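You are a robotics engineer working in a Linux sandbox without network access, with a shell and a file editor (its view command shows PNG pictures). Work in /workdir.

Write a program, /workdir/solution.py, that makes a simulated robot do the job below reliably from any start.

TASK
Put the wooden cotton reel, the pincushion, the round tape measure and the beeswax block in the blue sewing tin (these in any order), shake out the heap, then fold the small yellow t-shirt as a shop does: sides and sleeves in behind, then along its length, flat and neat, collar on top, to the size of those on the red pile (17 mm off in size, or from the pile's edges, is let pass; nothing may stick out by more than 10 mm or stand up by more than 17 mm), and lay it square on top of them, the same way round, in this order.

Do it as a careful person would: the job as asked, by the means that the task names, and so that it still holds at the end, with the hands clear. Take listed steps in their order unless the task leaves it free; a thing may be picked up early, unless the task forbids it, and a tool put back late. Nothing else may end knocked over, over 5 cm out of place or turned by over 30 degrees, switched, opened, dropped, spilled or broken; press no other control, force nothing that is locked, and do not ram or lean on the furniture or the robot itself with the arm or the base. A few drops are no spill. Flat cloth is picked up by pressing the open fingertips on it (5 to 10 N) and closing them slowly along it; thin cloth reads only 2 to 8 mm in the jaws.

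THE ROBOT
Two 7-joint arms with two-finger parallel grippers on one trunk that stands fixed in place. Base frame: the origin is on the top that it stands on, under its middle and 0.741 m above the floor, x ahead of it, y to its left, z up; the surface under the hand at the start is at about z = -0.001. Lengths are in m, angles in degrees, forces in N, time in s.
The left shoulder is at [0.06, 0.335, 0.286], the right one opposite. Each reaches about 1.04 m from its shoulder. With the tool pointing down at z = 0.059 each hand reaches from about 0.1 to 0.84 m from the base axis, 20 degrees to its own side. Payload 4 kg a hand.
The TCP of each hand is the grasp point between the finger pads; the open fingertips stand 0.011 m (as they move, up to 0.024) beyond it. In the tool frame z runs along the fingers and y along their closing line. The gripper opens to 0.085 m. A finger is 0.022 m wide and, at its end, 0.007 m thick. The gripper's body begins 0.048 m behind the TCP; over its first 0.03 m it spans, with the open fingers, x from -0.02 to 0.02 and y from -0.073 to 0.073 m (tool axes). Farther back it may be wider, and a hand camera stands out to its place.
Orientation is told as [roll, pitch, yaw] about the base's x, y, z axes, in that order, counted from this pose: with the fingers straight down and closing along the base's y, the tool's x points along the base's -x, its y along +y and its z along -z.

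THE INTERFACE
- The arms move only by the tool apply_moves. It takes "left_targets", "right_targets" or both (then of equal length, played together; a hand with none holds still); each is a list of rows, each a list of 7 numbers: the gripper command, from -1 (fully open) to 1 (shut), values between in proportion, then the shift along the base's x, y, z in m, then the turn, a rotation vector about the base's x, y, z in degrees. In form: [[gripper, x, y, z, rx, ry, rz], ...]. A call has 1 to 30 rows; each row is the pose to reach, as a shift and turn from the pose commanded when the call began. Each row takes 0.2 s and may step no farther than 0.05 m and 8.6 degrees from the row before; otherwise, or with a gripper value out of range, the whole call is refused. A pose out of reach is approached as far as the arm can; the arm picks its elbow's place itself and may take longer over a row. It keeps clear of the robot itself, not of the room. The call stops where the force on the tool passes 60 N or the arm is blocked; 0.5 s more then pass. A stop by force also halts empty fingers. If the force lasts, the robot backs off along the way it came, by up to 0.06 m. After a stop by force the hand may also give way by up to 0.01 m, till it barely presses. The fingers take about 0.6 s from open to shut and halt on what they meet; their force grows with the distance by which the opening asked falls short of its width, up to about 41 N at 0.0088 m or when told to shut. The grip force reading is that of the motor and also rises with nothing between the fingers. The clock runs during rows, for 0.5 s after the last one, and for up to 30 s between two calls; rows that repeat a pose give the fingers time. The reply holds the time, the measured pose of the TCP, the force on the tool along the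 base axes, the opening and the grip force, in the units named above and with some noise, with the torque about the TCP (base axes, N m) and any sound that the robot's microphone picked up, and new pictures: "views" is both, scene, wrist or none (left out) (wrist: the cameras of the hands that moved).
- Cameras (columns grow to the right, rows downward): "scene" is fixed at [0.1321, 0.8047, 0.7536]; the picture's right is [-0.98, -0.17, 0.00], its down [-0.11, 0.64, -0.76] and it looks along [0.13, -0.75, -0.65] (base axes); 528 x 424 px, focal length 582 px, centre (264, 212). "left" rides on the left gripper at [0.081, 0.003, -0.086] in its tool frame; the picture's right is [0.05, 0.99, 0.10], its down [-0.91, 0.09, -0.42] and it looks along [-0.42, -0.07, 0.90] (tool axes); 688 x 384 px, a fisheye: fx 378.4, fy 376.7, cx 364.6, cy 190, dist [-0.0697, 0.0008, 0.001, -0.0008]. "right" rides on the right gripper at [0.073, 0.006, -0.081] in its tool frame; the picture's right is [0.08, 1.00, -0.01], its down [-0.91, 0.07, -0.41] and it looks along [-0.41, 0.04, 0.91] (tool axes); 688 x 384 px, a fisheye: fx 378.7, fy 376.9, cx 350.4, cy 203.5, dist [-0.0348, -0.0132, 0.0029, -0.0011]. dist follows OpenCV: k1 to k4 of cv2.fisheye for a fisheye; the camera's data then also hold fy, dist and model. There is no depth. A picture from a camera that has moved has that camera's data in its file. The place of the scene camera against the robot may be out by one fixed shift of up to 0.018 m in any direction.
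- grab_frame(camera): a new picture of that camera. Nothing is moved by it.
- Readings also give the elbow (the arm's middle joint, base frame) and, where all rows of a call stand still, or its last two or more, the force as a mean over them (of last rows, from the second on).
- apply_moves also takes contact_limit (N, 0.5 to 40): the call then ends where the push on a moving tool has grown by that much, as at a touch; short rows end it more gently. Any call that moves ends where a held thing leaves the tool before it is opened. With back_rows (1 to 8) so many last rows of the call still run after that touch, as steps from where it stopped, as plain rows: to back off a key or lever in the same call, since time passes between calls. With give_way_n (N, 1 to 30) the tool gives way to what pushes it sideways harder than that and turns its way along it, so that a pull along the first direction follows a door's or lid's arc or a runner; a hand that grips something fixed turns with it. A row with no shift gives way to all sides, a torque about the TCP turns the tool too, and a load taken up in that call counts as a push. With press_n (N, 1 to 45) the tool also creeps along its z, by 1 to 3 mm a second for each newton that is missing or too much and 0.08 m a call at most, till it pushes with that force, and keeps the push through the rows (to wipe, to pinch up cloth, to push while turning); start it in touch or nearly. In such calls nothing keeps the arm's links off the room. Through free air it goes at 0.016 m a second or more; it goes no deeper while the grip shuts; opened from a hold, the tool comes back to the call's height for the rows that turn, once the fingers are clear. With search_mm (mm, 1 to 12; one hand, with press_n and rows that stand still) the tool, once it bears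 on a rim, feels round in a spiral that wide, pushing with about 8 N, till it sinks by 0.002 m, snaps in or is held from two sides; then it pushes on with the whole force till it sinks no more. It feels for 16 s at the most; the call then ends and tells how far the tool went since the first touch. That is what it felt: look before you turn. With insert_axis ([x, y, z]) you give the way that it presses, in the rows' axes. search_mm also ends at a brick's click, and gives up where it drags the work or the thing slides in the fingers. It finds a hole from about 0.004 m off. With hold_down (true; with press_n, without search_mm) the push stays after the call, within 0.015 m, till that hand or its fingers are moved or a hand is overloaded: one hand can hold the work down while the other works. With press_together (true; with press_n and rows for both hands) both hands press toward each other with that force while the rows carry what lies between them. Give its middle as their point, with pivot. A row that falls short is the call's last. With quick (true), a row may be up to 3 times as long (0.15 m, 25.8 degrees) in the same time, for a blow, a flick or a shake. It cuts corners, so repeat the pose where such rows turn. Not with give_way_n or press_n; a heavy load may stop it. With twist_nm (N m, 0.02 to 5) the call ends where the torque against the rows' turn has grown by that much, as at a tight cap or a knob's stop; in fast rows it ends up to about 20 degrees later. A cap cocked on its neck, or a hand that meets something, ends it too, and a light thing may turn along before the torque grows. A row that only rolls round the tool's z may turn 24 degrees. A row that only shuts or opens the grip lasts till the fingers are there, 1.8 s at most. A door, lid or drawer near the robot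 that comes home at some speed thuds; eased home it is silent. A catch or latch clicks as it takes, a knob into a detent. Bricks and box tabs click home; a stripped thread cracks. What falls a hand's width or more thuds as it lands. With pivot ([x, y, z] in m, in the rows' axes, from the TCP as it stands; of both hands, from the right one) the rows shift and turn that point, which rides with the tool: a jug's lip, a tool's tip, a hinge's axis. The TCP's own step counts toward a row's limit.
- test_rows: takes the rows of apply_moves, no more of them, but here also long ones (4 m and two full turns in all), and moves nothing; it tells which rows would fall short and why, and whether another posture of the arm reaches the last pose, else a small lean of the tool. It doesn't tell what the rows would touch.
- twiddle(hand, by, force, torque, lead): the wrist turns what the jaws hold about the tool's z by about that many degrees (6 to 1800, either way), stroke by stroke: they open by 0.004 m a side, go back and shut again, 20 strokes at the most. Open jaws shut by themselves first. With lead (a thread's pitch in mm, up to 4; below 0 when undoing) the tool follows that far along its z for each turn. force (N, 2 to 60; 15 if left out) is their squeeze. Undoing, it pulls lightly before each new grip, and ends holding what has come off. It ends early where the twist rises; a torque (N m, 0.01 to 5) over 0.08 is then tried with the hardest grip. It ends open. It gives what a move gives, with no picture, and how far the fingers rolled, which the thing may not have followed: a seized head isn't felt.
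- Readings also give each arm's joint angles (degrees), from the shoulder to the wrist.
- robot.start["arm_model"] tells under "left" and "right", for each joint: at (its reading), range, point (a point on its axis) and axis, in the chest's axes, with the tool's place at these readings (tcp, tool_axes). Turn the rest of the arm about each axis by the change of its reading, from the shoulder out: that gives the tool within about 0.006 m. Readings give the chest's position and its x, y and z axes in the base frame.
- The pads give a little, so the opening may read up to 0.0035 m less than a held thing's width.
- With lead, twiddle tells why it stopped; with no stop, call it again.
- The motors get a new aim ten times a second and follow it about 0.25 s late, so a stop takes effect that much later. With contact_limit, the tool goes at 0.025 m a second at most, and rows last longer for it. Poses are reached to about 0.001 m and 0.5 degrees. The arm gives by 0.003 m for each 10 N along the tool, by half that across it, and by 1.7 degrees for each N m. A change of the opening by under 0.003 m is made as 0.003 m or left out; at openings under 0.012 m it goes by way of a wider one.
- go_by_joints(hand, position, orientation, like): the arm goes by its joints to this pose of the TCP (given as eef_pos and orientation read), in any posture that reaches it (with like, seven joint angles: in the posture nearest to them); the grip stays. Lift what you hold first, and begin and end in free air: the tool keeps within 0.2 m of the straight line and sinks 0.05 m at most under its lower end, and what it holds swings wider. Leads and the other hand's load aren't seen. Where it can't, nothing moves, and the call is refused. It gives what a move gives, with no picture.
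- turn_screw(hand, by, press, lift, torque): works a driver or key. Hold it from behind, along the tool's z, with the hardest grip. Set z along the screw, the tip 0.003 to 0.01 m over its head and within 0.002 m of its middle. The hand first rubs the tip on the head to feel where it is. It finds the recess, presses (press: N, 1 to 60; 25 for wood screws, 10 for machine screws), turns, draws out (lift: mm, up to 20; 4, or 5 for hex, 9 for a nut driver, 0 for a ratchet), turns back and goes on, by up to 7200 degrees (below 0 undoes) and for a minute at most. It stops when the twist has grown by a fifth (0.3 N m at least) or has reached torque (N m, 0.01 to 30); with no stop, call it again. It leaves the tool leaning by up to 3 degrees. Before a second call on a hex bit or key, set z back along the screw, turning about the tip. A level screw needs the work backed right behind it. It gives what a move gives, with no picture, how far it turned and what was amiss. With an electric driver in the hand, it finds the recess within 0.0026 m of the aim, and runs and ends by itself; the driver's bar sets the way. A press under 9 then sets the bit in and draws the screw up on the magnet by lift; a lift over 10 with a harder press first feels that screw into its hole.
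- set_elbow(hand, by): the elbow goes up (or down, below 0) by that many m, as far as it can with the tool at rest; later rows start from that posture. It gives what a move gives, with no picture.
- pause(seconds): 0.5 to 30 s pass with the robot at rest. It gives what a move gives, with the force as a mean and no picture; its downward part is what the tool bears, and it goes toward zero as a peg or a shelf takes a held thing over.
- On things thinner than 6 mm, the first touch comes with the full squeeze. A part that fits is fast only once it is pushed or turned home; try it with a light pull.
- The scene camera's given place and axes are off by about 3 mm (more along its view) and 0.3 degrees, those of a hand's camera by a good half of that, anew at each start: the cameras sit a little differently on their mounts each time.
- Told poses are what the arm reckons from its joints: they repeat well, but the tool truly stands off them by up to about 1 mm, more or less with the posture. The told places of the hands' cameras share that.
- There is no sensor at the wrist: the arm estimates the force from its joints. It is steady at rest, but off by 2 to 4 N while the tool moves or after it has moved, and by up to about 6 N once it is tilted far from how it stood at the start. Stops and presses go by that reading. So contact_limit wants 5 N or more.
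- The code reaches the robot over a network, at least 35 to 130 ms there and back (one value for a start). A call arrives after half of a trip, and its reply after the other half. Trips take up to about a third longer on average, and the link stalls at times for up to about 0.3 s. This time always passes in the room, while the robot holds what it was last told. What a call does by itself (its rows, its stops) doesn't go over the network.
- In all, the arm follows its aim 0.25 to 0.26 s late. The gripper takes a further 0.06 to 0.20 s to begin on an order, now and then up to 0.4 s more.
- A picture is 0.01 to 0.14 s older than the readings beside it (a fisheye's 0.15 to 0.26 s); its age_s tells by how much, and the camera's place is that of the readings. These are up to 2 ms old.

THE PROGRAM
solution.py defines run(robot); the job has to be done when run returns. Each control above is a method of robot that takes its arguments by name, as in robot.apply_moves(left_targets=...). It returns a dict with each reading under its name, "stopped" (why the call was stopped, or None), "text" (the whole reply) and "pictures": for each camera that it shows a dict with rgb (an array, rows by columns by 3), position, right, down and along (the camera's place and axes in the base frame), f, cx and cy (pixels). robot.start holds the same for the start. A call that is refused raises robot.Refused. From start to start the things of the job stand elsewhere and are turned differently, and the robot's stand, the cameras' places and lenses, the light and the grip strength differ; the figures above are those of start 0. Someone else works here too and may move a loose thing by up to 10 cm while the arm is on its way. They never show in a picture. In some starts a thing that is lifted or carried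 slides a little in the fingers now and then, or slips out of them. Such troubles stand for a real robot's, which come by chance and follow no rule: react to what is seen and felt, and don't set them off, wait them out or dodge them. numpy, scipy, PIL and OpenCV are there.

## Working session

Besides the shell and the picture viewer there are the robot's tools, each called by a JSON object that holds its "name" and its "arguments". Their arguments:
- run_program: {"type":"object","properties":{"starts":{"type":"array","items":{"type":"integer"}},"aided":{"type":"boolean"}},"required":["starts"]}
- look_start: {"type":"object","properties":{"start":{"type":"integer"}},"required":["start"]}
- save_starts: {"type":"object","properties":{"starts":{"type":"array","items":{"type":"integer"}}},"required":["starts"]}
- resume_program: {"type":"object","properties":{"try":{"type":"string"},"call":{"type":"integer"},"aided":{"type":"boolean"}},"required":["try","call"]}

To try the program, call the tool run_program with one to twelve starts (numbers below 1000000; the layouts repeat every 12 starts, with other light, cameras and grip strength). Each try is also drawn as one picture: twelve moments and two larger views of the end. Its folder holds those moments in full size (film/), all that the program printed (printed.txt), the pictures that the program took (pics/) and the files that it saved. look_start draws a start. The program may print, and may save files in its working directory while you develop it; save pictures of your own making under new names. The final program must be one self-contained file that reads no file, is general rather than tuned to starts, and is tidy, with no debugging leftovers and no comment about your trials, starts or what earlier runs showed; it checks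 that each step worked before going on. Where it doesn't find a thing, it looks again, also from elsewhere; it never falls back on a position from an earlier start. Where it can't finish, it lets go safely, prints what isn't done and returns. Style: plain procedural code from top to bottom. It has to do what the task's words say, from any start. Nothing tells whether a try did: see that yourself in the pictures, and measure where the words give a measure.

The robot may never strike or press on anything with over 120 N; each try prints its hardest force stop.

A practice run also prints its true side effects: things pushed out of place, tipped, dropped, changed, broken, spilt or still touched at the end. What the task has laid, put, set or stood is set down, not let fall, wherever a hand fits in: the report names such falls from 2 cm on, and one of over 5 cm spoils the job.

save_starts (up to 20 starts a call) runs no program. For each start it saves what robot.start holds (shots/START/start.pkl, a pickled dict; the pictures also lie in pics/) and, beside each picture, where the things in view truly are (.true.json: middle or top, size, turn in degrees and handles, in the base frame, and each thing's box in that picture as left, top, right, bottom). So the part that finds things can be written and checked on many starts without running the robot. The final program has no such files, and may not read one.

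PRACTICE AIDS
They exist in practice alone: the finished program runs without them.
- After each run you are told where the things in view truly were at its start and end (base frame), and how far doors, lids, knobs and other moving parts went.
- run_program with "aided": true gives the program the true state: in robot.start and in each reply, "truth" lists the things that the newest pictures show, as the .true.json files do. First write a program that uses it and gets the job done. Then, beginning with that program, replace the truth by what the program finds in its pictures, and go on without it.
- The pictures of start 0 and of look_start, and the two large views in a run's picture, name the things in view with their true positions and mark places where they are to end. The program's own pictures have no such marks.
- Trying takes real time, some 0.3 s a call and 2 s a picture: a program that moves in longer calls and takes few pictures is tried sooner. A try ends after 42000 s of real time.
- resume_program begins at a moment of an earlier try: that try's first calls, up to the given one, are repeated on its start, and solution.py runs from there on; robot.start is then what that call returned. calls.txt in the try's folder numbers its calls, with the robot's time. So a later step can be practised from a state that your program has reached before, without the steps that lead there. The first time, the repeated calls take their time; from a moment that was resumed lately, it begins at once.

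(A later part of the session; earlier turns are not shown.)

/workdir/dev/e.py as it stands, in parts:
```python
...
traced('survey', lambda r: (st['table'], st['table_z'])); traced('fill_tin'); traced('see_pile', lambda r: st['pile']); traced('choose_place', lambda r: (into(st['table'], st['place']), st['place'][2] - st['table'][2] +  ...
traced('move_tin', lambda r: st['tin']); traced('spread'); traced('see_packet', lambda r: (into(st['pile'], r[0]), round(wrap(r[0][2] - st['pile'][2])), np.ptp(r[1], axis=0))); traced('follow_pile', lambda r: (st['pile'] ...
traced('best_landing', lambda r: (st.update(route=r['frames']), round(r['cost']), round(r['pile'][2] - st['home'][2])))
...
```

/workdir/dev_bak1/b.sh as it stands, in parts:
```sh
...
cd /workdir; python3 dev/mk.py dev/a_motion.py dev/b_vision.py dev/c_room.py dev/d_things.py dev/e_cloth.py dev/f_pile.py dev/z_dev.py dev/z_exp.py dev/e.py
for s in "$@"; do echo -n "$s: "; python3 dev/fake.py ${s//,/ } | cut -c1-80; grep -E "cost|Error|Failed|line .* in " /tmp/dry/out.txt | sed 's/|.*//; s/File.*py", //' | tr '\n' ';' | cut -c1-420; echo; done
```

```bash
cd /workdir; cat dev/a_motion.py
```

```text
import contextlib
import itertools

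import cv2
import numpy as np
from scipy import ndimage
from scipy.sparse import csgraph
from scipy.spatial.transform import Rotation

HANDS = ('left', 'right')
OTHER = {'left': 'right', 'right': 'left'}
UP = np.array([0.0, 0.0, 1.0])
WIDEST = 0.085                      # opening of the jaws
FINGER = 0.022                      # width of a finger
TIP = 0.024                         # from the TCP to the shut fingertips
WRIST = 0.31                        # from the wrist joint to the TCP
UPPER_ARM, FOREARM = 0.421, 0.314
TABLE = (1.45, 0.80)                # along the back wall, and out from it
SHELF_DEPTH, SHELF_HEIGHT = 0.34, 0.785
BRACKET_HEIGHT = 0.655
UNDER_LAMP = 0.712                  # how high above the table an elbow may be below the shelf's front
BARRED = 1000.0                     # the cost of what can't be done

st = {}                             # the robot, its newest readings and what has been found
chance = np.random.default_rng(0)   # for the search of ways through the joints


class Failed(Exception):
    """A step could not be done."""


def expect(true, trouble):
    if not true:
        raise Failed(trouble)


# ---------------------------------------------------------------- geometry

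def length(v):
    return np.linalg.norm(v, axis=-1)


def unit(v):
    return np.asarray(v, float) / (np.linalg.norm(v, axis=-1, keepdims=True) + 1e-12)


def heading(degrees):
    a = np.radians(degrees)
    return np.stack([np.cos(a), np.sin(a), 0 * a], -1)


def bearing(v):
    return np.degrees(np.arctan2(v[..., 1], v[..., 0]))


def wrap(degrees, period=360.0):
    return (degrees + period / 2) % period - period / 2


def at(point, height=0.0):
    """The place at this height above the table."""
    return np.array([point[0], point[1], st['table_z'] + height])


def turn(vector):
    return Rotation.from_rotvec(vector, degrees=True).as_matrix()


def turn_between(first, second):
    return Rotation.from_matrix(second @ first.T).as_rotvec(degrees=True)


def tool(facing, lean=0.0, toward=0.0):
    """Tool axes: fingers down with the camera on the side `facing`, then leant to point `toward`."""
    return turn(lean * heading(toward - 90)) @ np.column_stack([heading(facing), heading(facing - 90), -UP])


def into(frame, points):
    """Points of the base frame as seen from a frame (x, y, yaw) on the table."""
    return (np.asarray(points)[..., :2] - frame[:2]) @ heading(frame[2] + np.array([0, 90]))[:, :2].T


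def out_of(frame, points, height=0.0):
    """Points given in a frame (x, y, yaw) on the table, as places in the base frame."""
    return at(frame, height) + np.asarray(points, float) @ heading(frame[2] + np.array([0, 90]))


def placed(frames, points):
    """Where points given in a frame lie, for any number of frames."""
    x, y = heading(frames[..., None, 2])[..., :2], heading(frames[..., None, 2] + 90)[..., :2]
    return frames[..., None, :2] + points[:, :1] * x + points[:, 1:] * y


def shifted(frame, x, y=0.0, yaw=0.0):
    return np.r_[out_of(frame, (x, y))[:2], frame[2] + yaw]


def lattice(low, high, count=8):
    return np.reshape(np.stack(np.meshgrid(*np.linspace(low, high, count).T), -1), (-1, 2))


def patch(frame, low, high, height=0.0):
    """Places that cover a rectangle given in a frame."""
    return out_of(frame, lattice(low, high), height)


def footprint(size, count=8):
    """So many places along each side of a rectangle."""
    corners = np.array([(1, 1), (-1, 1), (-1, -1), (1, -1)]) * size[:2] / 2
    return np.linspace(corners, np.roll(corners, 1, 0), count, endpoint=False).reshape(-1, 2)


def beside(frame, size, points):
    """How far points lie outside a rectangle; below zero inside it."""
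    out = np.abs(into(frame, points)) - np.array(size[:2]) / 2
    return length(np.maximum(out, 0)) + np.minimum(out.max(-1), 0)


def lack(value, wanted, scale):
    """A cost that grows as a value falls short of what is wanted."""
    return (np.maximum(wanted - value, 0) / scale) ** 2


# ---------------------------------------------------------------- the arms' model

def pose(hand):
    """The place of the fingertips and the tool's axes."""
    axes = Rotation.from_euler('xyz', st['now'][hand + '_orientation'], degrees=True).as_matrix() @ tool(180)
    return st['now'][hand + '_eef_pos'] + TIP * axes[:, 2], axes


def joints(hand):
    return np.array(st['now'][hand + '_joint angles'], float)


def holds(hand):
    return st['gap'][hand] == 0


def shoulder(hand):
    return st['arm'][hand]['shoulder']


def read_arms(start):
    st['arm'] = {}
    for hand in HANDS:
        arm = st['arm'][hand] = {key: np.array(value, float) for key, value in start['arm_model'][hand].items()}
        points = np.vstack([arm['point'], arm['tcp'] + TIP * arm['tool_axes'][2]]) + start['chest position']
        arm.update(foot=points[0], link=np.diff(points, axis=0), shoulder=np.r_[points[0, :2], points[1, 2]],
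                   side=0, stoop=-90, cross=np.cross(np.eye(3), unit(arm['axis'])[:, None]))


def mind_lamp(table_z):
    """Where an upright upper arm would touch the lamp, keep it stooped to the side on which it is."""
    for hand, arm in st['arm'].items():
        headroom = (table_z + UNDER_LAMP - shoulder(hand)[2]) / UPPER_ARM
        if headroom < 0.998 and into(st['table'], shoulder(hand))[1] < SHELF_DEPTH + 0.12:
            arm.update(side=np.sign(joints(hand)[1]), stoop=np.degrees(np.arccos(headroom)))
        else:
            arm.update(side=0, stoop=-90)


def kinematics(hand, q):
    """Fingertips, tool axes, and a point and the direction of each joint's axis, for any number of postures."""
    arm = st['arm'][hand]
    a = np.radians(q - arm['at'])[..., None, None]
    turns = np.eye(3) + np.sin(a) * arm['cross'] + (1 - np.cos(a)) * (arm['cross'] @ arm['cross'])
    for i in range(1, 7):
        turns[..., i, :, :] = turns[..., i - 1, :, :] @ turns[..., i, :, :]
    links = (turns @ arm['link'][..., None])[..., 0]
    ends = arm['foot'] + np.cumsum(links, -2)
    return ends[..., 6, :], turns[..., 6, :, :] @ arm['tool_axes'].T, ends - links, (turns @ arm['axis'][..., None])[..., 0]


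def settle(hand, q, tip, axes, free=np.ones(7)):
    """Joint angles for poses by the least change from q, as the arm finds them, and whether they get there."""
    for _ in range(9):
        now, now_axes, points, directions = kinematics(hand, q)
        spin = axes @ np.swapaxes(now_axes, -1, -2)
        error = np.concatenate([tip - now, 0.5 * (spin - np.swapaxes(spin, -1, -2))[..., [2, 0, 1], [1, 2, 0]]], -1)
        there = (np.abs(error).max(-1) < 0.001) & (np.trace(spin, axis1=-1, axis2=-2) > 2)
        if there.all():
            break
        columns = np.concatenate([np.cross(directions, now[..., None, :] - points), directions], -1) * free[:, None]
        square = np.swapaxes(columns, -1, -2) @ columns + 1e-5 * np.eye(6)
        change = np.degrees(columns @ np.linalg.solve(square, error[..., None]))[..., 0]
        q = q + change * np.minimum(1, 25 / (np.abs(change).max(-1, keepdims=True) + 1e-9))
    return q, there


def postures(hand, tip, axes, twist):
    """Elbow-up joint angles for a row of poses, with the upper arm twisted as given, and whether they get there."""
    wrist = tip - (TIP + WRIST) * axes[:, :, 2] - shoulder(hand)
    span = np.clip(length(wrist), 0.2, 0.73)
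    lift = np.arccos((UPPER_ARM ** 2 + span ** 2 - FOREARM ** 2) / (2 * UPPER_ARM * span))
    q = np.zeros((len(axes), 7))
    q[:, 0] = bearing(wrist) * st['arm'][hand]['axis'][0, 2]
    q[:, 1] = np.degrees(np.arccos(unit(wrist)[:, 2]) - lift)
    q[:, 3] = np.degrees(np.arccos((span ** 2 - UPPER_ARM ** 2 - FOREARM ** 2) / (2 * UPPER_ARM * FOREARM)))
    _, straight, _, directions = kinematics(hand, q)
    m = np.swapaxes(straight, 1, 2) @ axes
    angles = np.degrees([np.arctan2(m[:, 1, 2], m[:, 0, 2]), np.arccos(np.clip(m[:, 2, 2], -1, 1)), np.arctan2(m[:, 2, 1], -m[:, 2, 0])]).T
    angles = np.where(np.abs(angles[:, :1]) > 110, wrap(angles * [1, -1, 1] + [180, 0, 180]), angles)
    q[:, 4:] = angles * np.sign((directions[:, 4:] @ straight)[:, [0, 1, 2], [2, 1, 2]])
    for part in (0.5, 1):
        q[:, 2] = part * twist
        q, there = settle(hand, q, tip, axes, free=np.array([1, 1, 0, 1, 1, 1, 1]))
    q = np.where(st['arm'][hand]['side'] * q[:, 1:2] < 0, q * [1, -1, 1, 1, 1, 1, 1] + [180, 0, 180, 0, 0, 0, 0], q)
    return wrap(q), there


def joint_room(hand, q):
    """Degrees to the nearest end of a joint, to a nearly straight elbow or to the lamp."""
    arm = st['arm'][hand]
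    ends = np.minimum(q - arm['range'][:, 0], arm['range'][:, 1] - q).min(-1)
    return np.minimum.reduce([ends, np.abs(q[..., 3]) - 10, arm['side'] * q[..., 1] - arm['stoop']])


def arm_balls(hand, q):
    """The arm as balls (x, y, z, radius): pedestal, upper arm, forearm, hand and fingers."""
    tip, axes, points, _ = kinematics(hand, q)
    top, elbow, wrist, gap = shoulder(hand), points[..., 3:4, :], points[..., 5:6, :], st['gap'][hand]
    parts = [(0, 0, -0.274, 0.045), (0, 0, -0.224, 0.042), (0, 0, -0.174, 0.042), (0, 0, -0.129, 0.042),
             (0.055, 0.02, -0.184, 0.03), (0.055, -0.02, -0.184, 0.03), (0.083, 0, -0.117, 0.024), (-0.045, 0, -0.144, 0.02)]
    for side in (-1, 1):
        parts += [(0, side * (0.035 + 0.22 * gap), -0.09, 0.02), (0, side * (0.015 + gap / 2), -0.052, 0.016),
                  (0, side * (0.004 + gap / 2), -0.019, 0.011)]
    parts = np.array(parts)
    centres = np.concatenate([top + 0 * elbow - np.array([0.25, 0.19, 0.13, 0.07, 0])[:, None] * UP,
                              top + np.linspace(0.2, 1, 5)[:, None] * (elbow - top),
                              elbow + np.linspace(0.25, 1, 4)[:, None] * (wrist - elbow),
                              tip[..., None, :] + parts[:, :3] @ np.swapaxes(axes, -1, -2)], -2)
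    radii = np.r_[[0.05] * 4, 0.068, 0.058, 0.05, 0.05, 0.055, 0.062, 0.054, 0.046, 0.045, 0.052, parts[:, 3]]
    return np.concatenate([centres, radii[:, None] + 0 * centres[..., :1]], -1)


def ball_gap(some, others):
    a, b = some[..., :3], others[..., :3]
    squares = (a * a).sum(-1)[..., None] + (b * b).sum(-1)[..., None, :] - 2 * a @ np.swapaxes(b, -1, -2)
    return (np.sqrt(np.abs(squares)) - some[..., None, 3] - others[..., None, :, 3]).min((-1, -2))


MAST = np.array([(0, 0, 0.03, 0.055), (0.025, 0, 0.09, 0.038), (-0.05, 0, 0.105, 0.035), (-0.085, 0, 0.11, 0.035)]
                + [(-0.005 - 0.2 * z, 0, 0.11 + z, 0.02) for z in np.arange(0.03, 0.9, 0.03)])


def room_gap(balls):
    """The least distance of an arm from the walls, the shelf, the table, what stands on it and its own pedestal."""
    moving = balls[..., 5:, :]
    along, out = np.moveaxis(into(st['table'], moving), -1, 0)
    height, radius = moving[..., 2] - st['table_z'], moving[..., 3]
    shelf = np.hypot(np.maximum(out - SHELF_DEPTH, 0), np.maximum(SHELF_HEIGHT - height, 0))
    shelf[..., :6] += 0.02          # the elbow passes under it even at its highest
    strut = BRACKET_HEIGHT + (SHELF_HEIGHT - BRACKET_HEIGHT) * out / 0.28
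    bracket = np.hypot(np.minimum(np.abs(along - 0.015), np.abs(along - TABLE[0] + 0.015)),
                       np.maximum.reduce([0.9 * (strut - height), out - 0.28, 0 * out]))
    gaps = [along, out, shelf, bracket]
    for frame, size in st['boxes'].values():
        gaps.append(np.hypot(np.maximum(beside(frame, size, moving), 0), np.maximum(height - size[2], 0)))
    return np.minimum.reduce([(np.minimum.reduce(gaps) - radius).min(-1), (height - radius)[..., :-6].min(-1),
                              ball_gap(moving, MAST), ball_gap(balls[..., 15:, :], balls[..., :7, :])])


# ---------------------------------------------------------------- planning

LEANS = np.array([np.zeros(3)] + [lean * heading(side) for lean in (8, 16, 25, 35, 46, 58, 72, 86) for side in range(0, 360, 30)])


def cut_up(paths, step, swing):
    """Each hand's waypoints (place, axes, a size) with so many put between that no step or turn is too large."""
    result = {hand: [path[0]] for hand, path in paths.items()}
    for k in range(1, max(map(len, paths.values()))):
        legs = {hand: (result[hand][-1], path[min(k, len(path) - 1)]) for hand, path in paths.items()}
        turns = {hand: turn_between(a[1], b[1]) for hand, (a, b) in legs.items()}
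        count = int(np.ceil(max(max(length(b[0] - a[0]) / step, length(turns[hand]) / swing, 1) for hand, (a, b) in legs.items())))
        for hand, (a, b) in legs.items():
            result[hand] += [(a[0] + f * (b[0] - a[0]), turn(f * turns[hand]) @ a[1], (1 - f) * abs(a[2]) + f * abs(b[2]))
                             for f in np.arange(1, count) / count] + [b]
    return result


def strain(hand, q, there, other):
    """The cost of postures: it grows near joint ends, near the room and near the other arm's balls."""
    balls = arm_balls(hand, q)
    gap, room = np.minimum(room_gap(balls), ball_gap(balls, other)), joint_room(hand, q)
    return lack(gap, 0.03, 0.01) + lack(room, 15, 6) + lack(np.abs(q[..., 5]), 20, 12) + BARRED * (~there | (gap < 0.004) | (room < 2.5))


def best_leans(hand, nodes, others, anew):
    """The cheapest way to lean one tool along its nodes (place, axes, lean allowed): cost, axes and postures.

    An allowance below zero keeps the closing line level, so that both fingertips touch together.
    """
    layers = []
    for (tip, wanted, slack), other in zip(nodes, others):
        leans = LEANS[(length(LEANS) <= abs(slack) + 0.5) & ((slack > 0) | (np.abs(LEANS[:, 0]) < 0.1))]
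        axes, own = wanted @ turn(leans), 2 * (length(leans) / max(abs(slack), 1)) ** 2
        if layers:
            swing = length(layers[-1][0][:, None, :, 2] - axes[:, :, 2])
            total = cost[:, None] + 8 * swing ** 2 + (swing / 0.45) ** 6
            back = total.argmin(0)
            q, there = settle(hand, layers[-1][1][back], tip, axes)
            cost = total.min(0) + own + strain(hand, q, there, other) + (np.abs(q - layers[-1][1][back]).max(1) / 40) ** 4
        elif anew:
            twist = np.repeat([0, 25, -25, 55, -55], len(axes))
            axes, back = np.tile(axes, (5, 1, 1)), None
            q, there = postures(hand, tip, axes, twist)
            cost = np.tile(own, 5) + (twist / 60) ** 2 + strain(hand, q, there, other)
        else:
            axes, q, back, cost = pose(hand)[1][None], joints(hand)[None], None, np.zeros(1)
        layers.append((axes, q, back))
    best, chosen = cost.argmin(), []
    for axes, q, back in layers[::-1]:
        chosen.insert(0, (axes[best], q[best]))
        best = None if back is None else back[best]
    return cost.min(), [axes for axes, _ in chosen], np.array([q for _, q in chosen])


def plan(paths, anew=False):
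    """Leans and postures for waypoints (place, axes, lean allowed); `anew` leaves the first posture free."""
    nodes = cut_up(paths, 0.09, 30)
    count = len(next(iter(nodes.values())))
    balls = {hand: [arm_balls(hand, joints(hand))[:5 if hand in paths or anew and not holds(hand) else None]] * count
             for hand in HANDS}
    result = {'cost': {}, 'path': {}, 'q': {}}
    for hand in list(paths) * len(paths):
        result['cost'][hand], axes, result['q'][hand] = best_leans(hand, nodes[hand], balls[OTHER[hand]], anew)
        result['path'][hand] = [(node[0] + FINGER / 2 * abs(a[2, 0]) * UP, a) for node, a in zip(nodes[hand], axes)]
        balls[hand] = arm_balls(hand, result['q'][hand])
    halfway = [arm_balls(hand, (q[1:] + q[:-1]) / 2) for hand, q in result['q'].items()]
    crossing = len(halfway) == 2 and (ball_gap(*halfway) < 0).any()
    return dict(result, cost=sum(result['cost'].values()) + BARRED * crossing)


def cheapest(plans, good=0):
    """The cheapest of some plans, or the first that is good enough."""
    best = {'cost': np.inf}
    for one in plans:
        best = min(best, one, key=lambda one: one['cost'])
        if best['cost'] < good:
            break
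    return best


def dearer(one, by):
    return dict(one, cost=one['cost'] + by)


def half_turned(path):
    return [(tip, axes * [-1, -1, 1], slack) for tip, axes, slack in path]


def plan_either_way(paths, gap):
    """The best plan from a free posture for jaws open this wide, with each tool as given or half a turn round."""
    gaps, st['gap'] = st['gap'], dict(st['gap'], **dict.fromkeys(paths, gap))
    choices = [[(plan({hand: way}, True)['cost'], hand, way) for way in (path, half_turned(path))] for hand, path in paths.items()]
    best = {'cost': np.inf}
    for choice in sorted(itertools.product(*choices), key=lambda choice: sum(c[0] for c in choice)):
        if sum(c[0] for c in choice) < best['cost'] - 1:
            best = cheapest([best, plan({hand: way for _, hand, way in choice}, True)])
    st['gap'] = gaps
    return best


# ---------------------------------------------------------------- moving

def command(name, **arguments):
    try:
        st['now'] = getattr(st['robot'], name)(**arguments)
    except st['robot'].Refused as refusal:
        raise Failed('a move is refused: %s' % refusal) from refusal
    return st['now']


def jaw(hand):
    return st['now'][hand + '_finger_gap']


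def force(hand):
    return np.array(st['now'][hand + '_ft_force'])


def grip_value(gap):
    return float(np.clip(1 - 2 * gap / WIDEST, -1, 1))


def check_rows(rows):
    """Refuse rows in which an arm would fall short or come to touch something."""
    balls = {hand: arm_balls(hand, joints(hand)) for hand in HANDS}
    for hand in rows:
        angles = [joints(hand)]
        for tip, axes, _ in rows[hand][1:]:
            q, there = settle(hand, angles[-1], tip, axes)
            if not there or joint_room(hand, q) < -2:
                raise Failed('the %s arm does not reach' % hand)
            angles.append(q)
        balls[hand] = arm_balls(hand, np.array(angles))
    gaps = np.minimum.reduce([room_gap(balls[hand]) for hand in rows] + [ball_gap(*balls.values())])
    if gaps.min() < min(0, gaps[0]) - 0.004:
        raise Failed('an arm has no room for its move')


def move(paths, pace=0.045, rest=0, **options):
    """Go along waypoints (fingertips, axes, opening; None keeps one), `pace` metres a row; False if stopped."""
    full = {}
    for hand, path in paths.items():
        full[hand] = [(*pose(hand), st['gap'][hand])]
        for given in path:
            full[hand].append(tuple(old if new is None else new for old, new in zip(full[hand][-1], (*given, None, None))))
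    rows = cut_up(full, pace, 24 if options.get('quick') else 8)
    check_rows(rows)
    rows = {hand: [(tip - TIP * axes[:, 2], axes, gap) for tip, axes, gap in row + row[-1:] * rest] for hand, row in rows.items()}
    for first in range(0, len(next(iter(rows.values()))) - 1, 30):
        targets = {}
        for hand, row in rows.items():
            (origin, origin_axes, _), *part = row[first:first + 31]
            targets[hand + '_targets'] = [[grip_value(gap), *(p - origin), *turn_between(origin_axes, axes)] for p, axes, gap in part]
            st['gap'][hand] = float(part[-1][2])
        if command('apply_moves', **targets, **options)['stopped']:
            return False
    return True


def upright(hand):
    """The tool's axes without its lean."""
    axes = pose(hand)[1]
    return turn(unit(np.cross(axes[:, 2], -UP)) * np.degrees(np.arccos(np.clip(-axes[2, 2], -1, 1)))) @ axes


def carry(paths, **options):
    """Go along waypoints (fingertips, axes, lean allowed), leaning the tools as the arms need."""
    best = plan({hand: [(pose(hand)[0], upright(hand), 90)] + path for hand, path in paths.items()})
    return move({hand: path[1:] for hand, path in best['path'].items()}, **options)


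def follow(paths, pace=0.045):
    """Go along planned waypoints, with other leans if the arms have come to stand otherwise than planned."""
    try:
        return move(paths, pace)
    except Failed:
        return carry({hand: [(*waypoint, 35) for waypoint in path] for hand, path in paths.items()}, pace=pace)


def joint_line(first, second):
    return np.linspace(first, second, 3 + int(np.abs(second - first)[:6].max() / 4 + abs(second - first)[6] / 20))[1:-1]


def is_free(hand, q, other, floor):
    """Which postures keep the least gap and the hand's least height given in `floor`."""
    balls = arm_balls(hand, q)
    return (np.minimum(room_gap(balls), ball_gap(balls, other)) >= floor[0]) & ((balls[:, 13:, 2] - balls[:, 13:, 3]).min(1) >= floor[1])


def drawn_in(hand, q, less=0):
    """A posture with the forearm pointing about as in q and the hand close to the pedestal, or some degrees less so."""
    toward = q[0] - q[2]
    twist = np.copysign(135, q[2] - toward) * (st['arm'][hand]['side'] > 0)
    return np.array([np.clip(toward + twist, -170, 170), 20 if twist else less - 18, twist, 120, -twist / 9, 78 - less, q[6]])


def joint_route(hand, goal):
    """Postures that lead to the goal by straight lines in the joints; None if no way is found."""
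    now = joints(hand)
    other = arm_balls(OTHER[hand], joints(OTHER[hand]))
    ends = arm_balls(hand, np.array([now, goal]))
    if min(ball_gap(ends[1], other), room_gap(ends[1]), joint_room(hand, goal)) < 0:
        return None
    floor = (min(0.014, room_gap(ends).min(), ball_gap(ends, other).min()) - 0.002,
             min(st['table_z'] + 0.14, (ends[:, 13:, 2] - ends[:, 13:, 3]).min()) - 0.01)
    spread = np.linspace(4, 45, 240)[:, None] * [1, 0.6, 1, 0.6, 0.5, 0.6, 0.3]
    vias = now + np.clip(chance.uniform(-0.3, 1.3, (len(spread), 1)), 0, 1) * (goal - now) + chance.normal(0, spread)
    vias[:100:4] = [drawn_in(hand, via) for via in vias[:100:4]] + chance.normal(0, spread[:100:4])
    nodes = np.vstack([now, goal, vias[(joint_room(hand, vias) > 4) & is_free(hand, vias, other, floor)]])
    costs = np.abs(nodes[:, None] - nodes).max(2) + 15
    for _ in range(1500):
        route, onward = [0], csgraph.dijkstra(costs, indices=1, return_predecessors=True)[1]
        if onward[0] < 0:
            break
        while route[-1] != 1 and is_free(hand, joint_line(nodes[route[-1]], nodes[onward[route[-1]]]), other, floor).all():
            route.append(onward[route[-1]])
        if route[-1] == 1:
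            return list(nodes[route[1:]])
        blocked = [route[-1], onward[route[-1]]]
        costs[blocked] += 4
        costs[blocked, blocked[::-1]] = np.inf
    return None


def go_to_posture(hand, goal):
    """Take an empty hand through free air to these joint angles; False if no way is found."""
    route = joint_route(hand, goal) if np.abs(goal - joints(hand)).max() > 1 else []
    while route:
        tip, axes, _, _ = kinematics(hand, route[0])
        orientation = Rotation.from_matrix(axes @ tool(180).T).as_euler('xyz', degrees=True)
        try:
            command('go_by_joints', hand=hand, position=(tip - TIP * axes[:, 2]).tolist(),
                    orientation=orientation.tolist(), like=route[0].tolist())
        except Failed:
            if np.abs(route[0] - joints(hand)).max() < 15:
                return False
            route.insert(0, (route[0] + joints(hand)) / 2)
            continue
        if st['now']['stopped']:
            raise Failed('the %s arm was stopped on its way' % hand)
        route.pop(0)
    return route is not None


def make_way(hand, balls):
    """Park an empty hand well clear of these balls, unless it is so already; False if no way is found."""
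    if holds(hand) or ball_gap(arm_balls(hand, joints(hand))[6:], balls) > 0.035:
        return True
    side, far, high, twist = np.transpose([*itertools.product(range(-170, 171, 10), (0.23, 0.28, 0.35, 0.45), (0.17, 0.3),
                                                              (0, 45, -45) if st['arm'][hand]['side'] else (0,))])
    tips = at(shoulder(hand)) + far[:, None] * heading(side) + high[:, None] * UP
    q, there = postures(hand, tips, np.array([tool(s) for s in side]), twist)
    q[:, 6] = np.clip(joints(hand)[6], -150, 150)
    cost = (strain(hand, q, there, arm_balls(OTHER[hand], joints(OTHER[hand]))) + np.abs(q - joints(hand)).max(1) / 30
            + lack(ball_gap(arm_balls(hand, q)[:, 6:], balls), 0.08, 0.015))
    return any(go_to_posture(hand, q[i]) for i in np.argsort(cost)[:24:3] if cost[i] < BARRED)


def begin(best):
    """Take the empty hands to where a plan begins, and an idle hand out of its way."""
    def arrive(hand):
        if hand in best['q']:
            return go_to_posture(hand, best['q'][hand][0])
        return make_way(hand, arm_balls(OTHER[hand], best['q'][OTHER[hand]]).reshape(-1, 4))

    expect(best['cost'] < BARRED, 'the arms do not reach')
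    order = sorted(HANDS, key=lambda hand: hand in best['q'])
    for first, second in (order, order, order[::-1]) * 2:
        there = arrive(first)
        if arrive(second) and (there or arrive(first)):
            return
        for hand in (hand for hand in (second, first, second) if not holds(hand)):
            any(go_to_posture(hand, drawn_in(hand, joints(hand), less)) for less in (0, 10, 20))
    raise Failed('the arms find no way')
```

```bash
cd /workdir; cat dev/z_dev.py dev/z_exp.py dev/e_dry.py dev/mk.py dev/t.sh dev/tr.py; dev/t.sh 050
```

```text
# ======== development harness
import builtins, pickle, time, traceback
np.set_printoptions(precision=3, suppress=True, linewidth=200)
DEV = dict(n=0, shots=[], log=[], t0=time.time(), cpu=time.process_time())
def log(*a):
    with open('out.txt', 'a') as f: builtins.print(*a, file=f)
def keep():
    DEV.setdefault('states', {})[DEV['n']] = pickle.dumps({k: v for k, v in st.items() if k not in ('robot', 'now', 'arm')})
_command = command
def command(name, **arguments):
    t = time.time(); t0 = st['now']['t']; cpu = time.process_time() - DEV['cpu']
    r = _command(name, **arguments)
    DEV['n'] += 1; DEV['cpu'] = time.process_time()
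    hands = [h for h in HANDS if h + '_targets' in arguments or arguments.get('hand') == h]
    s = f"[{DEV['n']}] {name[:5]} {time.time()-t:.0f}s t {r['t']} +{r['t']-t0:.1f}" + (f' cpu {cpu:.1f}' if cpu > 0.5 else '')
    for h in hands: s += f" | {h[0]} {pose(h)[0]} lean {np.degrees(np.arccos(min(1,-pose(h)[1][2,2]))):.0f} gap {r[h+'_finger_gap']} F {r[h+'_ft_force']} q {[round(x) for x in r[h+'_joint angles']]}"
    log(s)
    for l in r['text'].split('\n'):
        if l and not l.startswith(('t:', 'left_', 'right_', 'chest', 'left joints allow', 'right joints allow', 'truth', 'hardest', 'stops so')): log('    !!', l[:200])
    return r
def snap(*cams, tag=''):
    for c in cams:
        r = st['robot'].grab_frame(camera=c)
        DEV['n'] += 1
        DEV['shots'].append(dict(r['pictures'][c], cam=c, tag=tag, call=DEV['n'], truth=r.get('truth'), gap=dict(st['gap']), reading={k: v for k, v in st['now'].items() if k not in ('pictures', 'text', 'truth')}))
        tr = [x for x in r.get('truth') or [] if 'yellow' in x['name']]
        if tr: DEV['shirt'] = tr[0]
        log(f"[{DEV['n']}] snap#{len(DEV['shots'])-1} {c} {tag}", *[f"top {x['top_z']} open {x['lies_open']} own {x['own_corners']} neck {x['neck']}" for x in tr[:1] if c == cams[-1]])
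    return DEV['shots'][-1]
def look(hand):
    p = snap(hand); p['hidden'] = robot_in(p, hand); return p
_view = view
def view(points, *args, **options):
    ps = _view(points, *args, **options)
    for p in ps: p.update(group=DEV['n'], mid=points.mean(0), level=max(0.008, points[0, 2] - st['table_z']))
    return ps
def dev_finish():
    pickle.dump(DEV['shots'], open('shots.pkl', 'wb'))
    pickle.dump({k: v for k, v in st.items() if k not in ('robot', 'now')}, open('st.pkl', 'wb'))
    log('real total', round(time.time() - DEV['t0']))
def run(robot):
    st.update(robot=robot, now=robot.start, boxes={})
    st['gap'] = {h: (0.0 if jaw(h) < 0.02 else jaw(h)) for h in HANDS}
    read_arms(robot.start if 'arm_model' in robot.start else ARM0)
    read_cameras(robot.start if robot.start['t'] == 0 else {'pictures': {h: snap(h) for h in HANDS}})
    try: main()
    except Exception: log(traceback.format_exc())
    finally: dev_finish()
def why(best):
    for hand, q in best['q'].items():
        b = arm_balls(hand, q); o = arm_balls(OTHER[hand], best['q'][OTHER[hand]]) if OTHER[hand] in best['q'] else arm_balls(OTHER[hand], joints(OTHER[hand]))[:5]
        miss = length(kinematics(hand, q)[0] - [p for p, _ in best['path'][hand]])
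        for k, (s, g, og, jr) in enumerate(zip(strain(hand, q, miss < 0.002, o), room_gap(b), ball_gap(b, o), joint_room(hand, q))):
            if s > 8: log(f'why {hand[0]}{k}/{len(q)} s {s:.0f} room {g:.3f} other {og:.3f} joint {jr:.0f} miss {miss[k]:.3f}', q[k].round().astype(int), best['path'][hand][k][0])
def layout(i, zt):
    global A
    st.update(table=np.array(LAY[i][0]), table_z=zt); A = st['table'][2] - 90
    st['boxes'] = {k.replace('folded red t-shirt', 'pile'): (np.array(f), s) for k, (f, s) in LAY[i][1].items() if k not in ('mending board', 'blue sewing tin')}
    st['board'] = np.array(LAY[i][1]['mending board'][0]); st['tin'] = np.array(LAY[i][1]['blue sewing tin'][0]) + [0, 0, 90]
def T(u, v, h=0): return out_of(st['table'], (u, v), h)
def go(hand, p, axes, slack=0):
    begin(plan({hand: [(p, axes, slack)]}, True))
def own(i):
    s = DEV['shirt']; return np.array((s['own_corners'] + [s['neck']])[i])
def true_things(frame=None):
    st.setdefault('things', {})
    for p in view(patch(st['board'], (-0.15, -0.1), (0.15, 0.1), 0.02) if frame is None else patch(frame, (-0.1, -0.1), (0.1, 0.1), 0.02), heights=(0.33, 0.42), most=1):
        for t in p['truth']:
            for name in SIZES:
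                if name in t['name']: st['things'][name] = np.r_[t['centre'][:2], t['yaw']]
            if t['name'] == 'blue sewing tin': st['tin'] = np.r_[t['centre'][:2], t['yaw'] + 90]
            if t['name'] == 'mending board': st['board'] = np.r_[t['centre'][:2], t['yaw']]
def observe(target, balls):
    eyes = np.array([T(u, v, h) for u in np.arange(0.3, 0.8, 0.05) for v in np.arange(0.2, 0.8, 0.05) for h in (0.15, 0.22, 0.3)])
    d = target - eyes
    axes = np.array([tool(bearing(x), np.degrees(np.arccos(-unit(x)[2])) + 12, bearing(x)) for x in d])
    q, there = postures('right', eyes, axes, 0)
    cost = strain('right', q, there, balls) + 20 * np.abs(length(d) - 0.3) + BARRED * (ball_gap(arm_balls('right', q)[:, 6:], balls) < 0.04)
    cost += np.abs(q - joints('right')).max(1) / 40
    for i in np.argsort(cost)[:12]:
        if go_to_posture('right', q[i]): log('cost observer', cost[i], into(st['table'], eyes[i])); break
def measure(pile, hand='left', top=0.06):
    ps = view(patch(pile, (-0.16, -0.15), (0.16, 0.15), top), heights=(0.42, 0.5), most=1); hand = ps[0]['cam']
    tip, axes = pose(hand)
    for k in (1, 0):
        ways = [plan({hand: [(*pose(hand), 0), (tip + d * unit(axes[:, k] * [1, 1, 0]), axes, 0)]}) for d in (0.08, -0.08)]
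        move({hand: cheapest(ways)['path'][hand][1:]}, rest=1); ps.append(look(hand))
    for p in ps: p.update(group=-DEV['n'], mid=at(pile), level=top)
    return ps
print = log
def traced(name, show=lambda r: ''):
    f = globals()[name]
    def g(*a, **k):
        r = f(*a, **k); log('##', name, 'call', DEV['n'], show(r)); keep(); return r
    globals()[name] = g
_begin = begin
def begin(best):
    if best['cost'] > 40: log('cost', round(best['cost']), traceback.extract_stack()[-4].name); why(best)
    try: _begin(best)
    except Failed: log('goal', {h: (q[0], best['path'][h][0][0]) for h, q in best['q'].items()}, [joints(h) for h in HANDS]); raise
_overlap = overlap
def overlap(a, b): r = _overlap(a, b); log('## overlap', round(r, 2)); return r
def finish_measure():
    with contextlib.suppress(Exception): measure(st['pile'])
if 'DRY' in globals():
    SEEN = pickle.load(open('/workdir/dev/seen.pkl', 'rb'))
    def survey():
        n, zt = which(); st.update(SEEN[n % 12]); mind_lamp(-0.011); [view(patch(st['table'], (a, 0.1), (a + 0.675, 0.68), 0.04), heights=(0.45, 0.55, 0.62), most=2, enough=0.88) for a in (0.05, 0.725)]; feel_table(); st['table_z'] = {31: -0.01, 23: -0.01}.get(n, zt); mind_lamp(st['table_z'])
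    def see_things(): see_tin(st['board']); st['things'] = {}
    def fill_tin(): see_things()
    def see_tin(near): st['tin'] = near if near is not st['board'] else st['tin']; view(patch(near, (-0.14, -0.11), (0.14, 0.11), 0.02), (0.36, 0.42), enough=0.9)
    def place_tin(*a): return True
    def follow_pile(ways=0): st['pile'][:] = shifted(st['pile'], P.pop('drawn', 0))
    P['drawn'] = -0.025
    def see_pile(): view(patch(st['pile'], (-0.14, -0.12), (0.14, 0.12), PILE[2]), (0.4, 0.48), steep=4)
    FAKE = dict(take_tail=[np.array([[-50, 50], [-50, -50], [60, 0]]) / 1000], lay_across=[ACROSS], spread=[OPEN], fold=[np.clip(OPEN, [-1, -0.092], 1), np.clip(OPEN, [-1, -0.092], [1, 0.092])], see_packet=[CORNERS * [0.9, 1], CORNERS, CORNERS])
    OFFS = [0, (0.036, 0.012, 4), (0, 0, 0)]; _draw = draw
    def draw(*a): _draw(*a); DEV['draws'] = DEV.get('draws', 0) + 1
    BULGES = [((0.08, -0.1), (0, 0.012)), ((-0.12, 0), (0.009, 0))]
    def bulge(o): return np.array(BULGES.pop() if BULGES else np.zeros((2, 2)))
    def print_shows(o): return len(FAKE['see_packet']) < 3
    def see_cloth(frame, points, height=0.004, heights=(0.42, 0.52, 0.6), rounds=3, steep=1):
        who = traceback.extract_stack()[-3].name
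        o = into(frame, out_of(np.r_[st['heap'], st['table'][2] - 65], [(0.125, 0), (0, 0.08), (-0.09, 0.04), (-0.09, -0.04), (0, -0.08)]))
        if FAKE.get(who): o = FAKE[who].pop(0)
        elif who == 'see_packet': o = into(frame, out_of(shifted(st['pile'], *OFFS[min(DEV.get('draws', 0), 2)]), CORNERS))
        view(points, heights, enough=0.95, steep=steep); st['cloth'] = filled(o).astype(np.uint8); return outline_of(filled(o))
import sys,pickle,glob,json,numpy as np,os
keys={}
if os.path.exists('dev/keys.pkl'): keys=pickle.load(open('dev/keys.pkl','rb'))
for f in glob.glob('shots/*/start.pkl'):
    n=int(f.split('/')[1])
    if n in [v[0] for v in keys.values()]: continue
    s=pickle.load(open(f,'rb'))
    zt=[t['foot_top_z'][0] for c in ('scene','left','right') for t in json.load(open(f'shots/{n}/pics/000_{c}.true.json'))['things'] if t['name']=='mending board'][0]
    keys[tuple(s['left_eef_pos'][:2])]=(n,zt)
pickle.dump(keys,open('dev/keys.pkl','wb'))
L=pickle.load(open('dev/layouts.pkl','rb'))
lay={i:([float(x) for x in B]+[float(a+90)],{k:(t['centre'][:2]+[t['yaw']],t['size'][:2]+[t['foot_top_z'][1]-T['mending board']['foot_top_z'][0]]) for k,t in T.items() if k in('mending board','blue sewing tin','dark willow basket','wicker basket','folded red t-shirt')}) for i,(a,B,u,v,T) in L.items()}
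src=''.join(open(f).read() for f in sys.argv[1:])
src+=f"\nKEYS={keys!r}\nLAY={lay!r}\ndef which():\n    p=np.array(st['robot'].start['left_eef_pos'][:2]); return KEYS[min(KEYS,key=lambda k:np.abs(p-k).sum())]\n"
s=pickle.load(open('shots/0/start.pkl','rb'))
src+=f"ARM0={ {k:s[k] for k in ('arm_model','chest position')}!r}\n"
open('solution.py','w').write(src); compile(src,'s','exec')
#!/bin/bash
# troubles of a run
cd /workdir; for d in runs/$1_*; do echo "${d##*start}: $(cat $d/out.txt $d/printed.txt 2>/dev/null | grep -E "Trouble|Not done|^Done|Error|leant on" | sed 's/Trouble with folding the shirt onto the pile: //; s/the shirt //; s/ *!! //' | tr '\n' ';')"; done
"""tr.py RUN.START...: true shirt middle in the true top slab's frame at each look on the pile"""
exec(open('/workdir/dev/off.py').read())
for r in sys.argv[1:]:
    sh=load(r); red=None; out=[]; last=None
    for p in sh:
        for t in p['truth'] or []:
            if 'red t' in t['name'] and t['centre'][2]-st['table_z']>0.02: red=np.r_[t['centre'][:2],st['home'][2]+wrap(t['yaw']+90-st['home'][2],180)]; rc=p['call']
        for t in p['truth'] or []:
            if 'yellow' in t['name'] and red is not None and length(into(red,t['centre']))<0.07:
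                c=(into(red,t['centre'])*1000).round().astype(int); n=(into(red,t['neck'])*1000).round().astype(int)
                s=f"c{c[0]},{c[1]} n{n[0]},{n[1]} h{round(1000*(t['top_z']-st['table_z']-0.042))}"
                if rc==p['call'] and (last is None or np.abs(np.r_[c,n,1000*t['top_z']]-last).max()>2.5): out.append(f"[{p['call']}] {s}"); last=np.r_[c,n,1000*t['top_z']]
    print(r,' '.join(out[-5:]))
24: Done.;
25: does not lie square on the pile;the cloth left a hand;is still tangled;is still tangled;is still tangled;the cloth left a hand;is still tangled;Trouble with putting the pile back: it does not get there;Trouble with putting the pile back: it does not get there;Not done: folding onto the pile; putting the pile back;
26: Done.;
27: Done.;
29: does not lie square on the pile;the yellow shirt is not to be seen;is still tangled;Done.;
30: is not of the size of the red ones;the fingers find no cloth;is still tangled;Done.;
33: is not of the size of the red ones;is still tangled;is still tangled;is still tangled;is still tangled;Done.;
34: Done.;
35: Done.;
40: the arms do not reach;Done.;
55: Done.;
56: does not lie square on the pile;the yellow shirt is not to be seen;is still tangled;is still tangled;is still tangled;is still tangled;is still tangled;Not done: folding onto the pile;
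```

```bash
cd /workdir; for s in 24 25 26 27 29 30 33 34 35 40 55 56; do echo "== $s"; grep -E "^## (tug|see_stack|push |bulge|smooth_out)|Trouble" runs/050_start$s/out.txt | sed 's/array//g; s/np.float64//g; s/## //; s/ call//; s/[][(),]//g; s/  */ /g; s/see_stack/S/; s/Trouble with folding the shirt onto the pile:/T/' | tr '\n' ';' | cut -c1-1100; echo; done
```

```text
== 24
S 178 0.035 0.001 -2 0.22 0.189;tug 187 -0.093 0. 180. 10. 0.036;S 189 0.002 0.002 2 0.225 0.189;S 190 0.001 0.003 2 0.225 0.189;S 224 0.002 0. 2 0.227 0.193;bulge 224 0.009 -0.096 0. 0.004;bulge 224 0.009 -0.096 0. 0.004;bulge 224 0.009 -0.096 0. 0.004;bulge 224 0.009 -0.096 0. 0.004;smooth_out 224 ;S 227 -0.002 0.002 2 0.229 0.193;S 231 0. -0. 0 0.228 0.192;

== 25
push 200 0.017 0.002 -2;push 208 -0.001 -0.024 -22;S 236 0.039 -0.019 -6 0.232 0.185;push 240 0.009 -0.033 -19;S 244 0.041 -0.021 -8 0.233 0.187;S 247 0.042 -0.022 -7 0.236 0.187;tug 258 -0.09 0.05 180. -10. 0.05;S 262 -0.012 -0.001 0 0.228 0.189;T the shirt does not lie square on the pile;T the cloth left a hand;T the shirt is still tangled;T the shirt is still tangled;T the shirt is still tangled;T the cloth left a hand;T the shirt is still tangled;Trouble with putting the pile back: it does not get there;Trouble with putting the pile back: it does not get there;

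== 26
S 186 0.035 -0.013 -7 0.223 0.192;tug 199 -0.088 0.04 180. 0. 0.04 ;S 203 0.001 -0.005 1 0.223 0.186;S 207 -0.002 -0.004 1 0.223 0.181;S 242 0.015 0.004 6 0.229 0.192;bulge 242 0.057 -0.097 0. 0.009;S 250 0.007 0.004 6 0.224 0.187;bulge 250 0.067 0.092 0. -0.005;bulge 250 0.067 0.092 0. -0.005;bulge 250 0.067 0.092 0. -0.005;smooth_out 250 ;S 254 0.011 0.002 4 0.226 0.187;S 258 0.009 -0. 2 0.226 0.186;

== 27
push 163 -0.061 0.036 -14;push 169 -0.024 -0.006 328;push 175 -0.002 -0.021 327;S 193 0.039 -0.003 -1 0.213 0.177;tug 202 -0.086 0.01 180. 0. 0.04 ;S 204 0. -0.001 3 0.22 0.177;push 209 -0.006 0.023 343;S 213 -0.005 -0.001 3 0.221 0.177;push 217 0.008 0.001 358;S 220 -0.01 0. 1 0.22 0.176;S 221 -0.01 0.001 1 0.22 0.177;S 256 -0.007 0.002 1 0.219 0.178;bulge 256 0.068 -0.089 0. 0.003;bulge 256 0.068 -0.089 0. 0.003;bulge 256 0.068 -0.089 0. 0.003;bulge 256 0.068 -0.089 0. 0.003;smooth_out 256 ;S 257 -0.007 0.002 1 0.221 0.178;S 258 -0.002 -0.002 0 0.22 0.18;

== 29
S 190 0.04 -0.007 -3 0.225 0.174;tug 203 -0.093 0.02 180. -5. 0.04 ;S 207 0.017 0.001 4 0.234 0.182;tug 216 -0.09 -0.02 180. -15. 0.018;S 220 -0.01 0.001 -1 0.23 0.177;T the shirt does not lie square on the pile;T the yellow shirt is not to be seen;T the shirt is still tangled;S 366 0.028 -0.008 -5 0.219 0.182;tug 375 -0.087 0.03 180. 0. 0.032;S 379 0.014 -0.002 3 0.225 0.188;tug 388 -0.091 0. 180. -25. 0.016;S 392 -0.006 -0.004 -5 0.226 0.184;S 396 -0.007 -0.004 -5 0.226 0.186;S 430 -0.006 -0.002 -4 0.226 0.189;bulge 430 0.05 0.094 0. -0.003;bulge 430 0.05 0.094 0. -0.003;bulge 430 0.05 0.094 0. -0.003;bulge 430 0.05 0.094 0. -0.003;smooth_out 430 ;S 434 -0.006 -0.002 -4 0.225 0.189;S 438 -0.001 0. 1 0.225 0.187;

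== 30
push 174 -0.056 0.032 -14;push 182 0.006 -0.035 -27;push 190 -0.001 -0.029 330;push 198 -0.006 -0.025 329;S 220 0.035 -0.01 -5 0.215 0.188;tug 229 -0.087 0.03 180. -5. 0.038;S 233 0.012 -0.005 5 0.222 0.195;tug 242 -0.09 0.01 180. -45. 0.016;S 246 0.004 -0.001 0 0.222 0.194;push 250 -0.013 0.038 347;S 254 0.002 -0.001 2 0.224 0.195;push 258 0.008 0.002 360;S 262 -0. 0.001 1 0.225 0.194;S 264 -0. 0.002 1 0.224 0.195;S 300 0.002 -0.005 3 0.222 0.197;bulge 300 0.014 -0.097 0. 0.004;bulge 300 0.014 -0.097 0. 0.004;bulge 300 0.014 -0.097 0. 0.004;bulge 300 0.014 -0.097 0. 0.004;smooth_out 300 ;S 304 0.003 -0. 2 0.22 0.201;S 308 0.001 -0.005 2 0.224 0.201;T the shirt is not of the size of the red ones;T the fingers find no cloth;T the shirt is still tangled;push 470 0.02 0.001 -11;push 478 -0.008 -0.022 -30;push 486 -0.003 -0.025 331;S 507 0.035 -0.006 -4 0.223 0.182;tug 516 -0.091 0.02 180. 5. 0.036;S 520 0.014 -0.002 2 0.224 0.187;tug 529 -0.09 0. 180. -20. 0.016;S 533 -0.002 -0.002 -3 0.225 0.191;push 539 -0.012 0.028 349;S 543 -0.007 0.007 3 0.226 0.189;push 547 -0.001 0.001 361;S 551 

== 33
S 206 0.05 0.025 7 0.231 0.182;push 210 0.002 -0.004 4;S 214 0.052 0.028 8 0.226 0.181;S 218 0.051 0.028 8 0.225 0.18 ;tug 227 -0.09 -0.05 180. 10. 0.062;S 231 0.007 0.006 0 0.238 0.183;T the shirt is not of the size of the red ones;T the shirt is still tangled;T the shirt is still tangled;T the shirt is still tangled;T the shirt is still tangled;push 436 0.001 -0.001 1;S 458 0.046 -0.009 -3 0.238 0.189;tug 467 -0.099 0.02 180. -5. 0.048;S 471 -0.003 -0. -1 0.234 0.186;push 475 0.001 -0.003 1;S 479 -0.011 0.001 1 0.232 0.189;S 483 -0.01 0.002 1 0.233 0.19 ;S 517 -0.009 -0.001 -1 0.238 0.196;bulge 517 0.082 -0.103 0. 0.015;S 525 -0.007 0. 0 0.238 0.186;bulge 525 0.078 -0.095 0. 0.008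;S 533 -0.007 0.002 1 0.239 0.182;bulge 533 0.07 -0.092 0. 0.006;bulge 533 0.07 -0.092 0. 0.006;smooth_out 533 ;S 537 -0.007 0.001 1 0.239 0.181;S 541 -0. -0. 0 0.236 0.18 ;

== 34
S 189 0.032 -0.005 -3 0.213 0.184;tug 198 -0.087 0.02 180. 0. 0.034;S 200 0.017 -0.001 4 0.224 0.187;tug 209 -0.091 0. 180. -20. 0.018;S 211 -0.004 -0.002 -1 0.222 0.183;S 212 -0.003 -0.001 0 0.222 0.183;S 244 -0.005 -0. 0 0.22 0.185;bulge 244 0.073 -0.094 0. 0.006;bulge 244 0.073 -0.094 0. 0.006;bulge 244 0.073 -0.094 0. 0.006;bulge 244 0.073 -0.094 0. 0.006;smooth_out 244 ;S 245 -0.005 -0. 0 0.22 0.186;S 246 -0.002 -0.002 0 0.22 0.184;

== 35
push 200 -0.05 0.028 -12;push 214 0.001 -0.025 -38;push 222 0.033 -0.051 -40;push 231 0.001 -0.02 -42;S 264 0.042 -0.013 -1 0.228 0.182;push 273 -0.005 -0.021 -40;S 286 0.041 -0.011 -1 0.232 0.198;S 297 0.041 -0.012 -1 0.23 0.198;tug 306 -0.09 0.03 180. -15. 0.044;S 317 0.004 -0.003 -2 0.226 0.184;push 321 -0.064 -0.012 -15;S 333 -0.003 -0.003 -4 0.227 0.188;push 337 -0.011 0.005 2;S 341 0.002 -0.007 -3 0.227 0.188;S 345 0.002 -0.007 -3 0.226 0.187;S 384 0.003 -0.007 -4 0.229 0.191;bulge 384 0.066 -0.098 0. 0.011;S 395 0.012 -0.002 -1 0.226 0.187;bulge 395 0.079 -0.096 0. 0.01;S 406 0.007 -0.003 0 0.23 0.181;bulge 406 0.057 -0.091 0. 0.005;bulge 406 0.057 -0.091 0. 0.005;smooth_out 406 ;S 410 0.002 -0.001 0 0.228 0.18 ;S 414 0.002 -0.002 0 0.228 0.182;

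== 40
T the arms do not reach;push 238 -0.012 -0.031 -20;push 246 0.003 -0.022 330;S 270 0.042 0.014 4 0.221 0.191;push 276 0.001 -0.021 332;S 280 0.04 0.014 4 0.22 0.192;S 281 0.04 0.013 4 0.221 0.19 ;tug 293 -0.09 -0.03 180. 5. 0.042;S 297 -0.003 0.006 1 0.226 0.193;push 304 0.001 0.019 359;S 308 0.008 0.007 0 0.228 0.192;push 316 0.005 0.003 359;S 318 0. 0.006 1 0.227 0.193;S 319 0.001 0.005 1 0.227 0.191;S 357 0. 0.003 0 0.233 0.193;bulge 357 -0.023 -0.097 0. 0.005;bulge 357 -0.023 -0.097 0. 0.005;bulge 357 -0.023 -0.097 0. 0.005;bulge 357 -0.023 -0.097 0. 0.005;smooth_out 357 ;S 359 -0.001 0.007 1 0.229 0.195;S 360 0. -0.001 0 0.23 0.194;

== 55
push 199 -0.051 0.024 -11;push 205 0.004 -0.027 -38;push 221 0.005 -0.024 -39;S 255 0.036 0.006 3 0.232 0.192;push 262 0.008 -0.032 -39;S 274 0.035 0.006 3 0.233 0.189;S 286 0.037 0.007 3 0.231 0.19 ;tug 298 -0.096 -0.02 180. 0. 0.038;S 306 0.006 0.005 1 0.231 0.185;push 310 -0.059 -0.02 -12;S 322 -0.005 0.005 0 0.234 0.194;push 330 -0.023 -0.006 -10;S 332 -0.002 0.003 2 0.232 0.192;push 336 0.003 0.001 0;S 340 0.002 0. 1 0.232 0.191;S 344 0.002 -0. 1 0.231 0.192;S 388 0.003 0.001 2 0.232 0.193;bulge 388 0.074 -0.101 0. 0.013;S 403 0.003 -0. 3 0.233 0.186;bulge 403 0.064 -0.094 0. 0.005;bulge 403 0.064 -0.094 0. 0.005;bulge 403 0.064 -0.094 0. 0.005;smooth_out 403 ;S 407 0.003 -0.001 3 0.232 0.185;S 411 -0. 0. 0 0.232 0.184;

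== 56
S 194 0.039 -0.002 -2 0.216 0.18 ;push 201 0.002 -0. 0;S 203 0.038 -0.002 -2 0.21 0.177;S 204 0.037 -0.002 -2 0.212 0.177;tug 214 -0.086 0.01 180. 0. 0.038;S 216 0.009 -0.004 3 0.229 0.181;tug 229 -0.097 0.01 180. -35. 0.012;S 231 -0.009 0.002 -2 0.23 0.178;T the shirt does not lie square on the pile;T the yellow shirt is not to be seen;T the shirt is still tangled;T the shirt is still tangled;T the shirt is still tangled;T the shirt is still tangled;T the shirt is still tangled;
```

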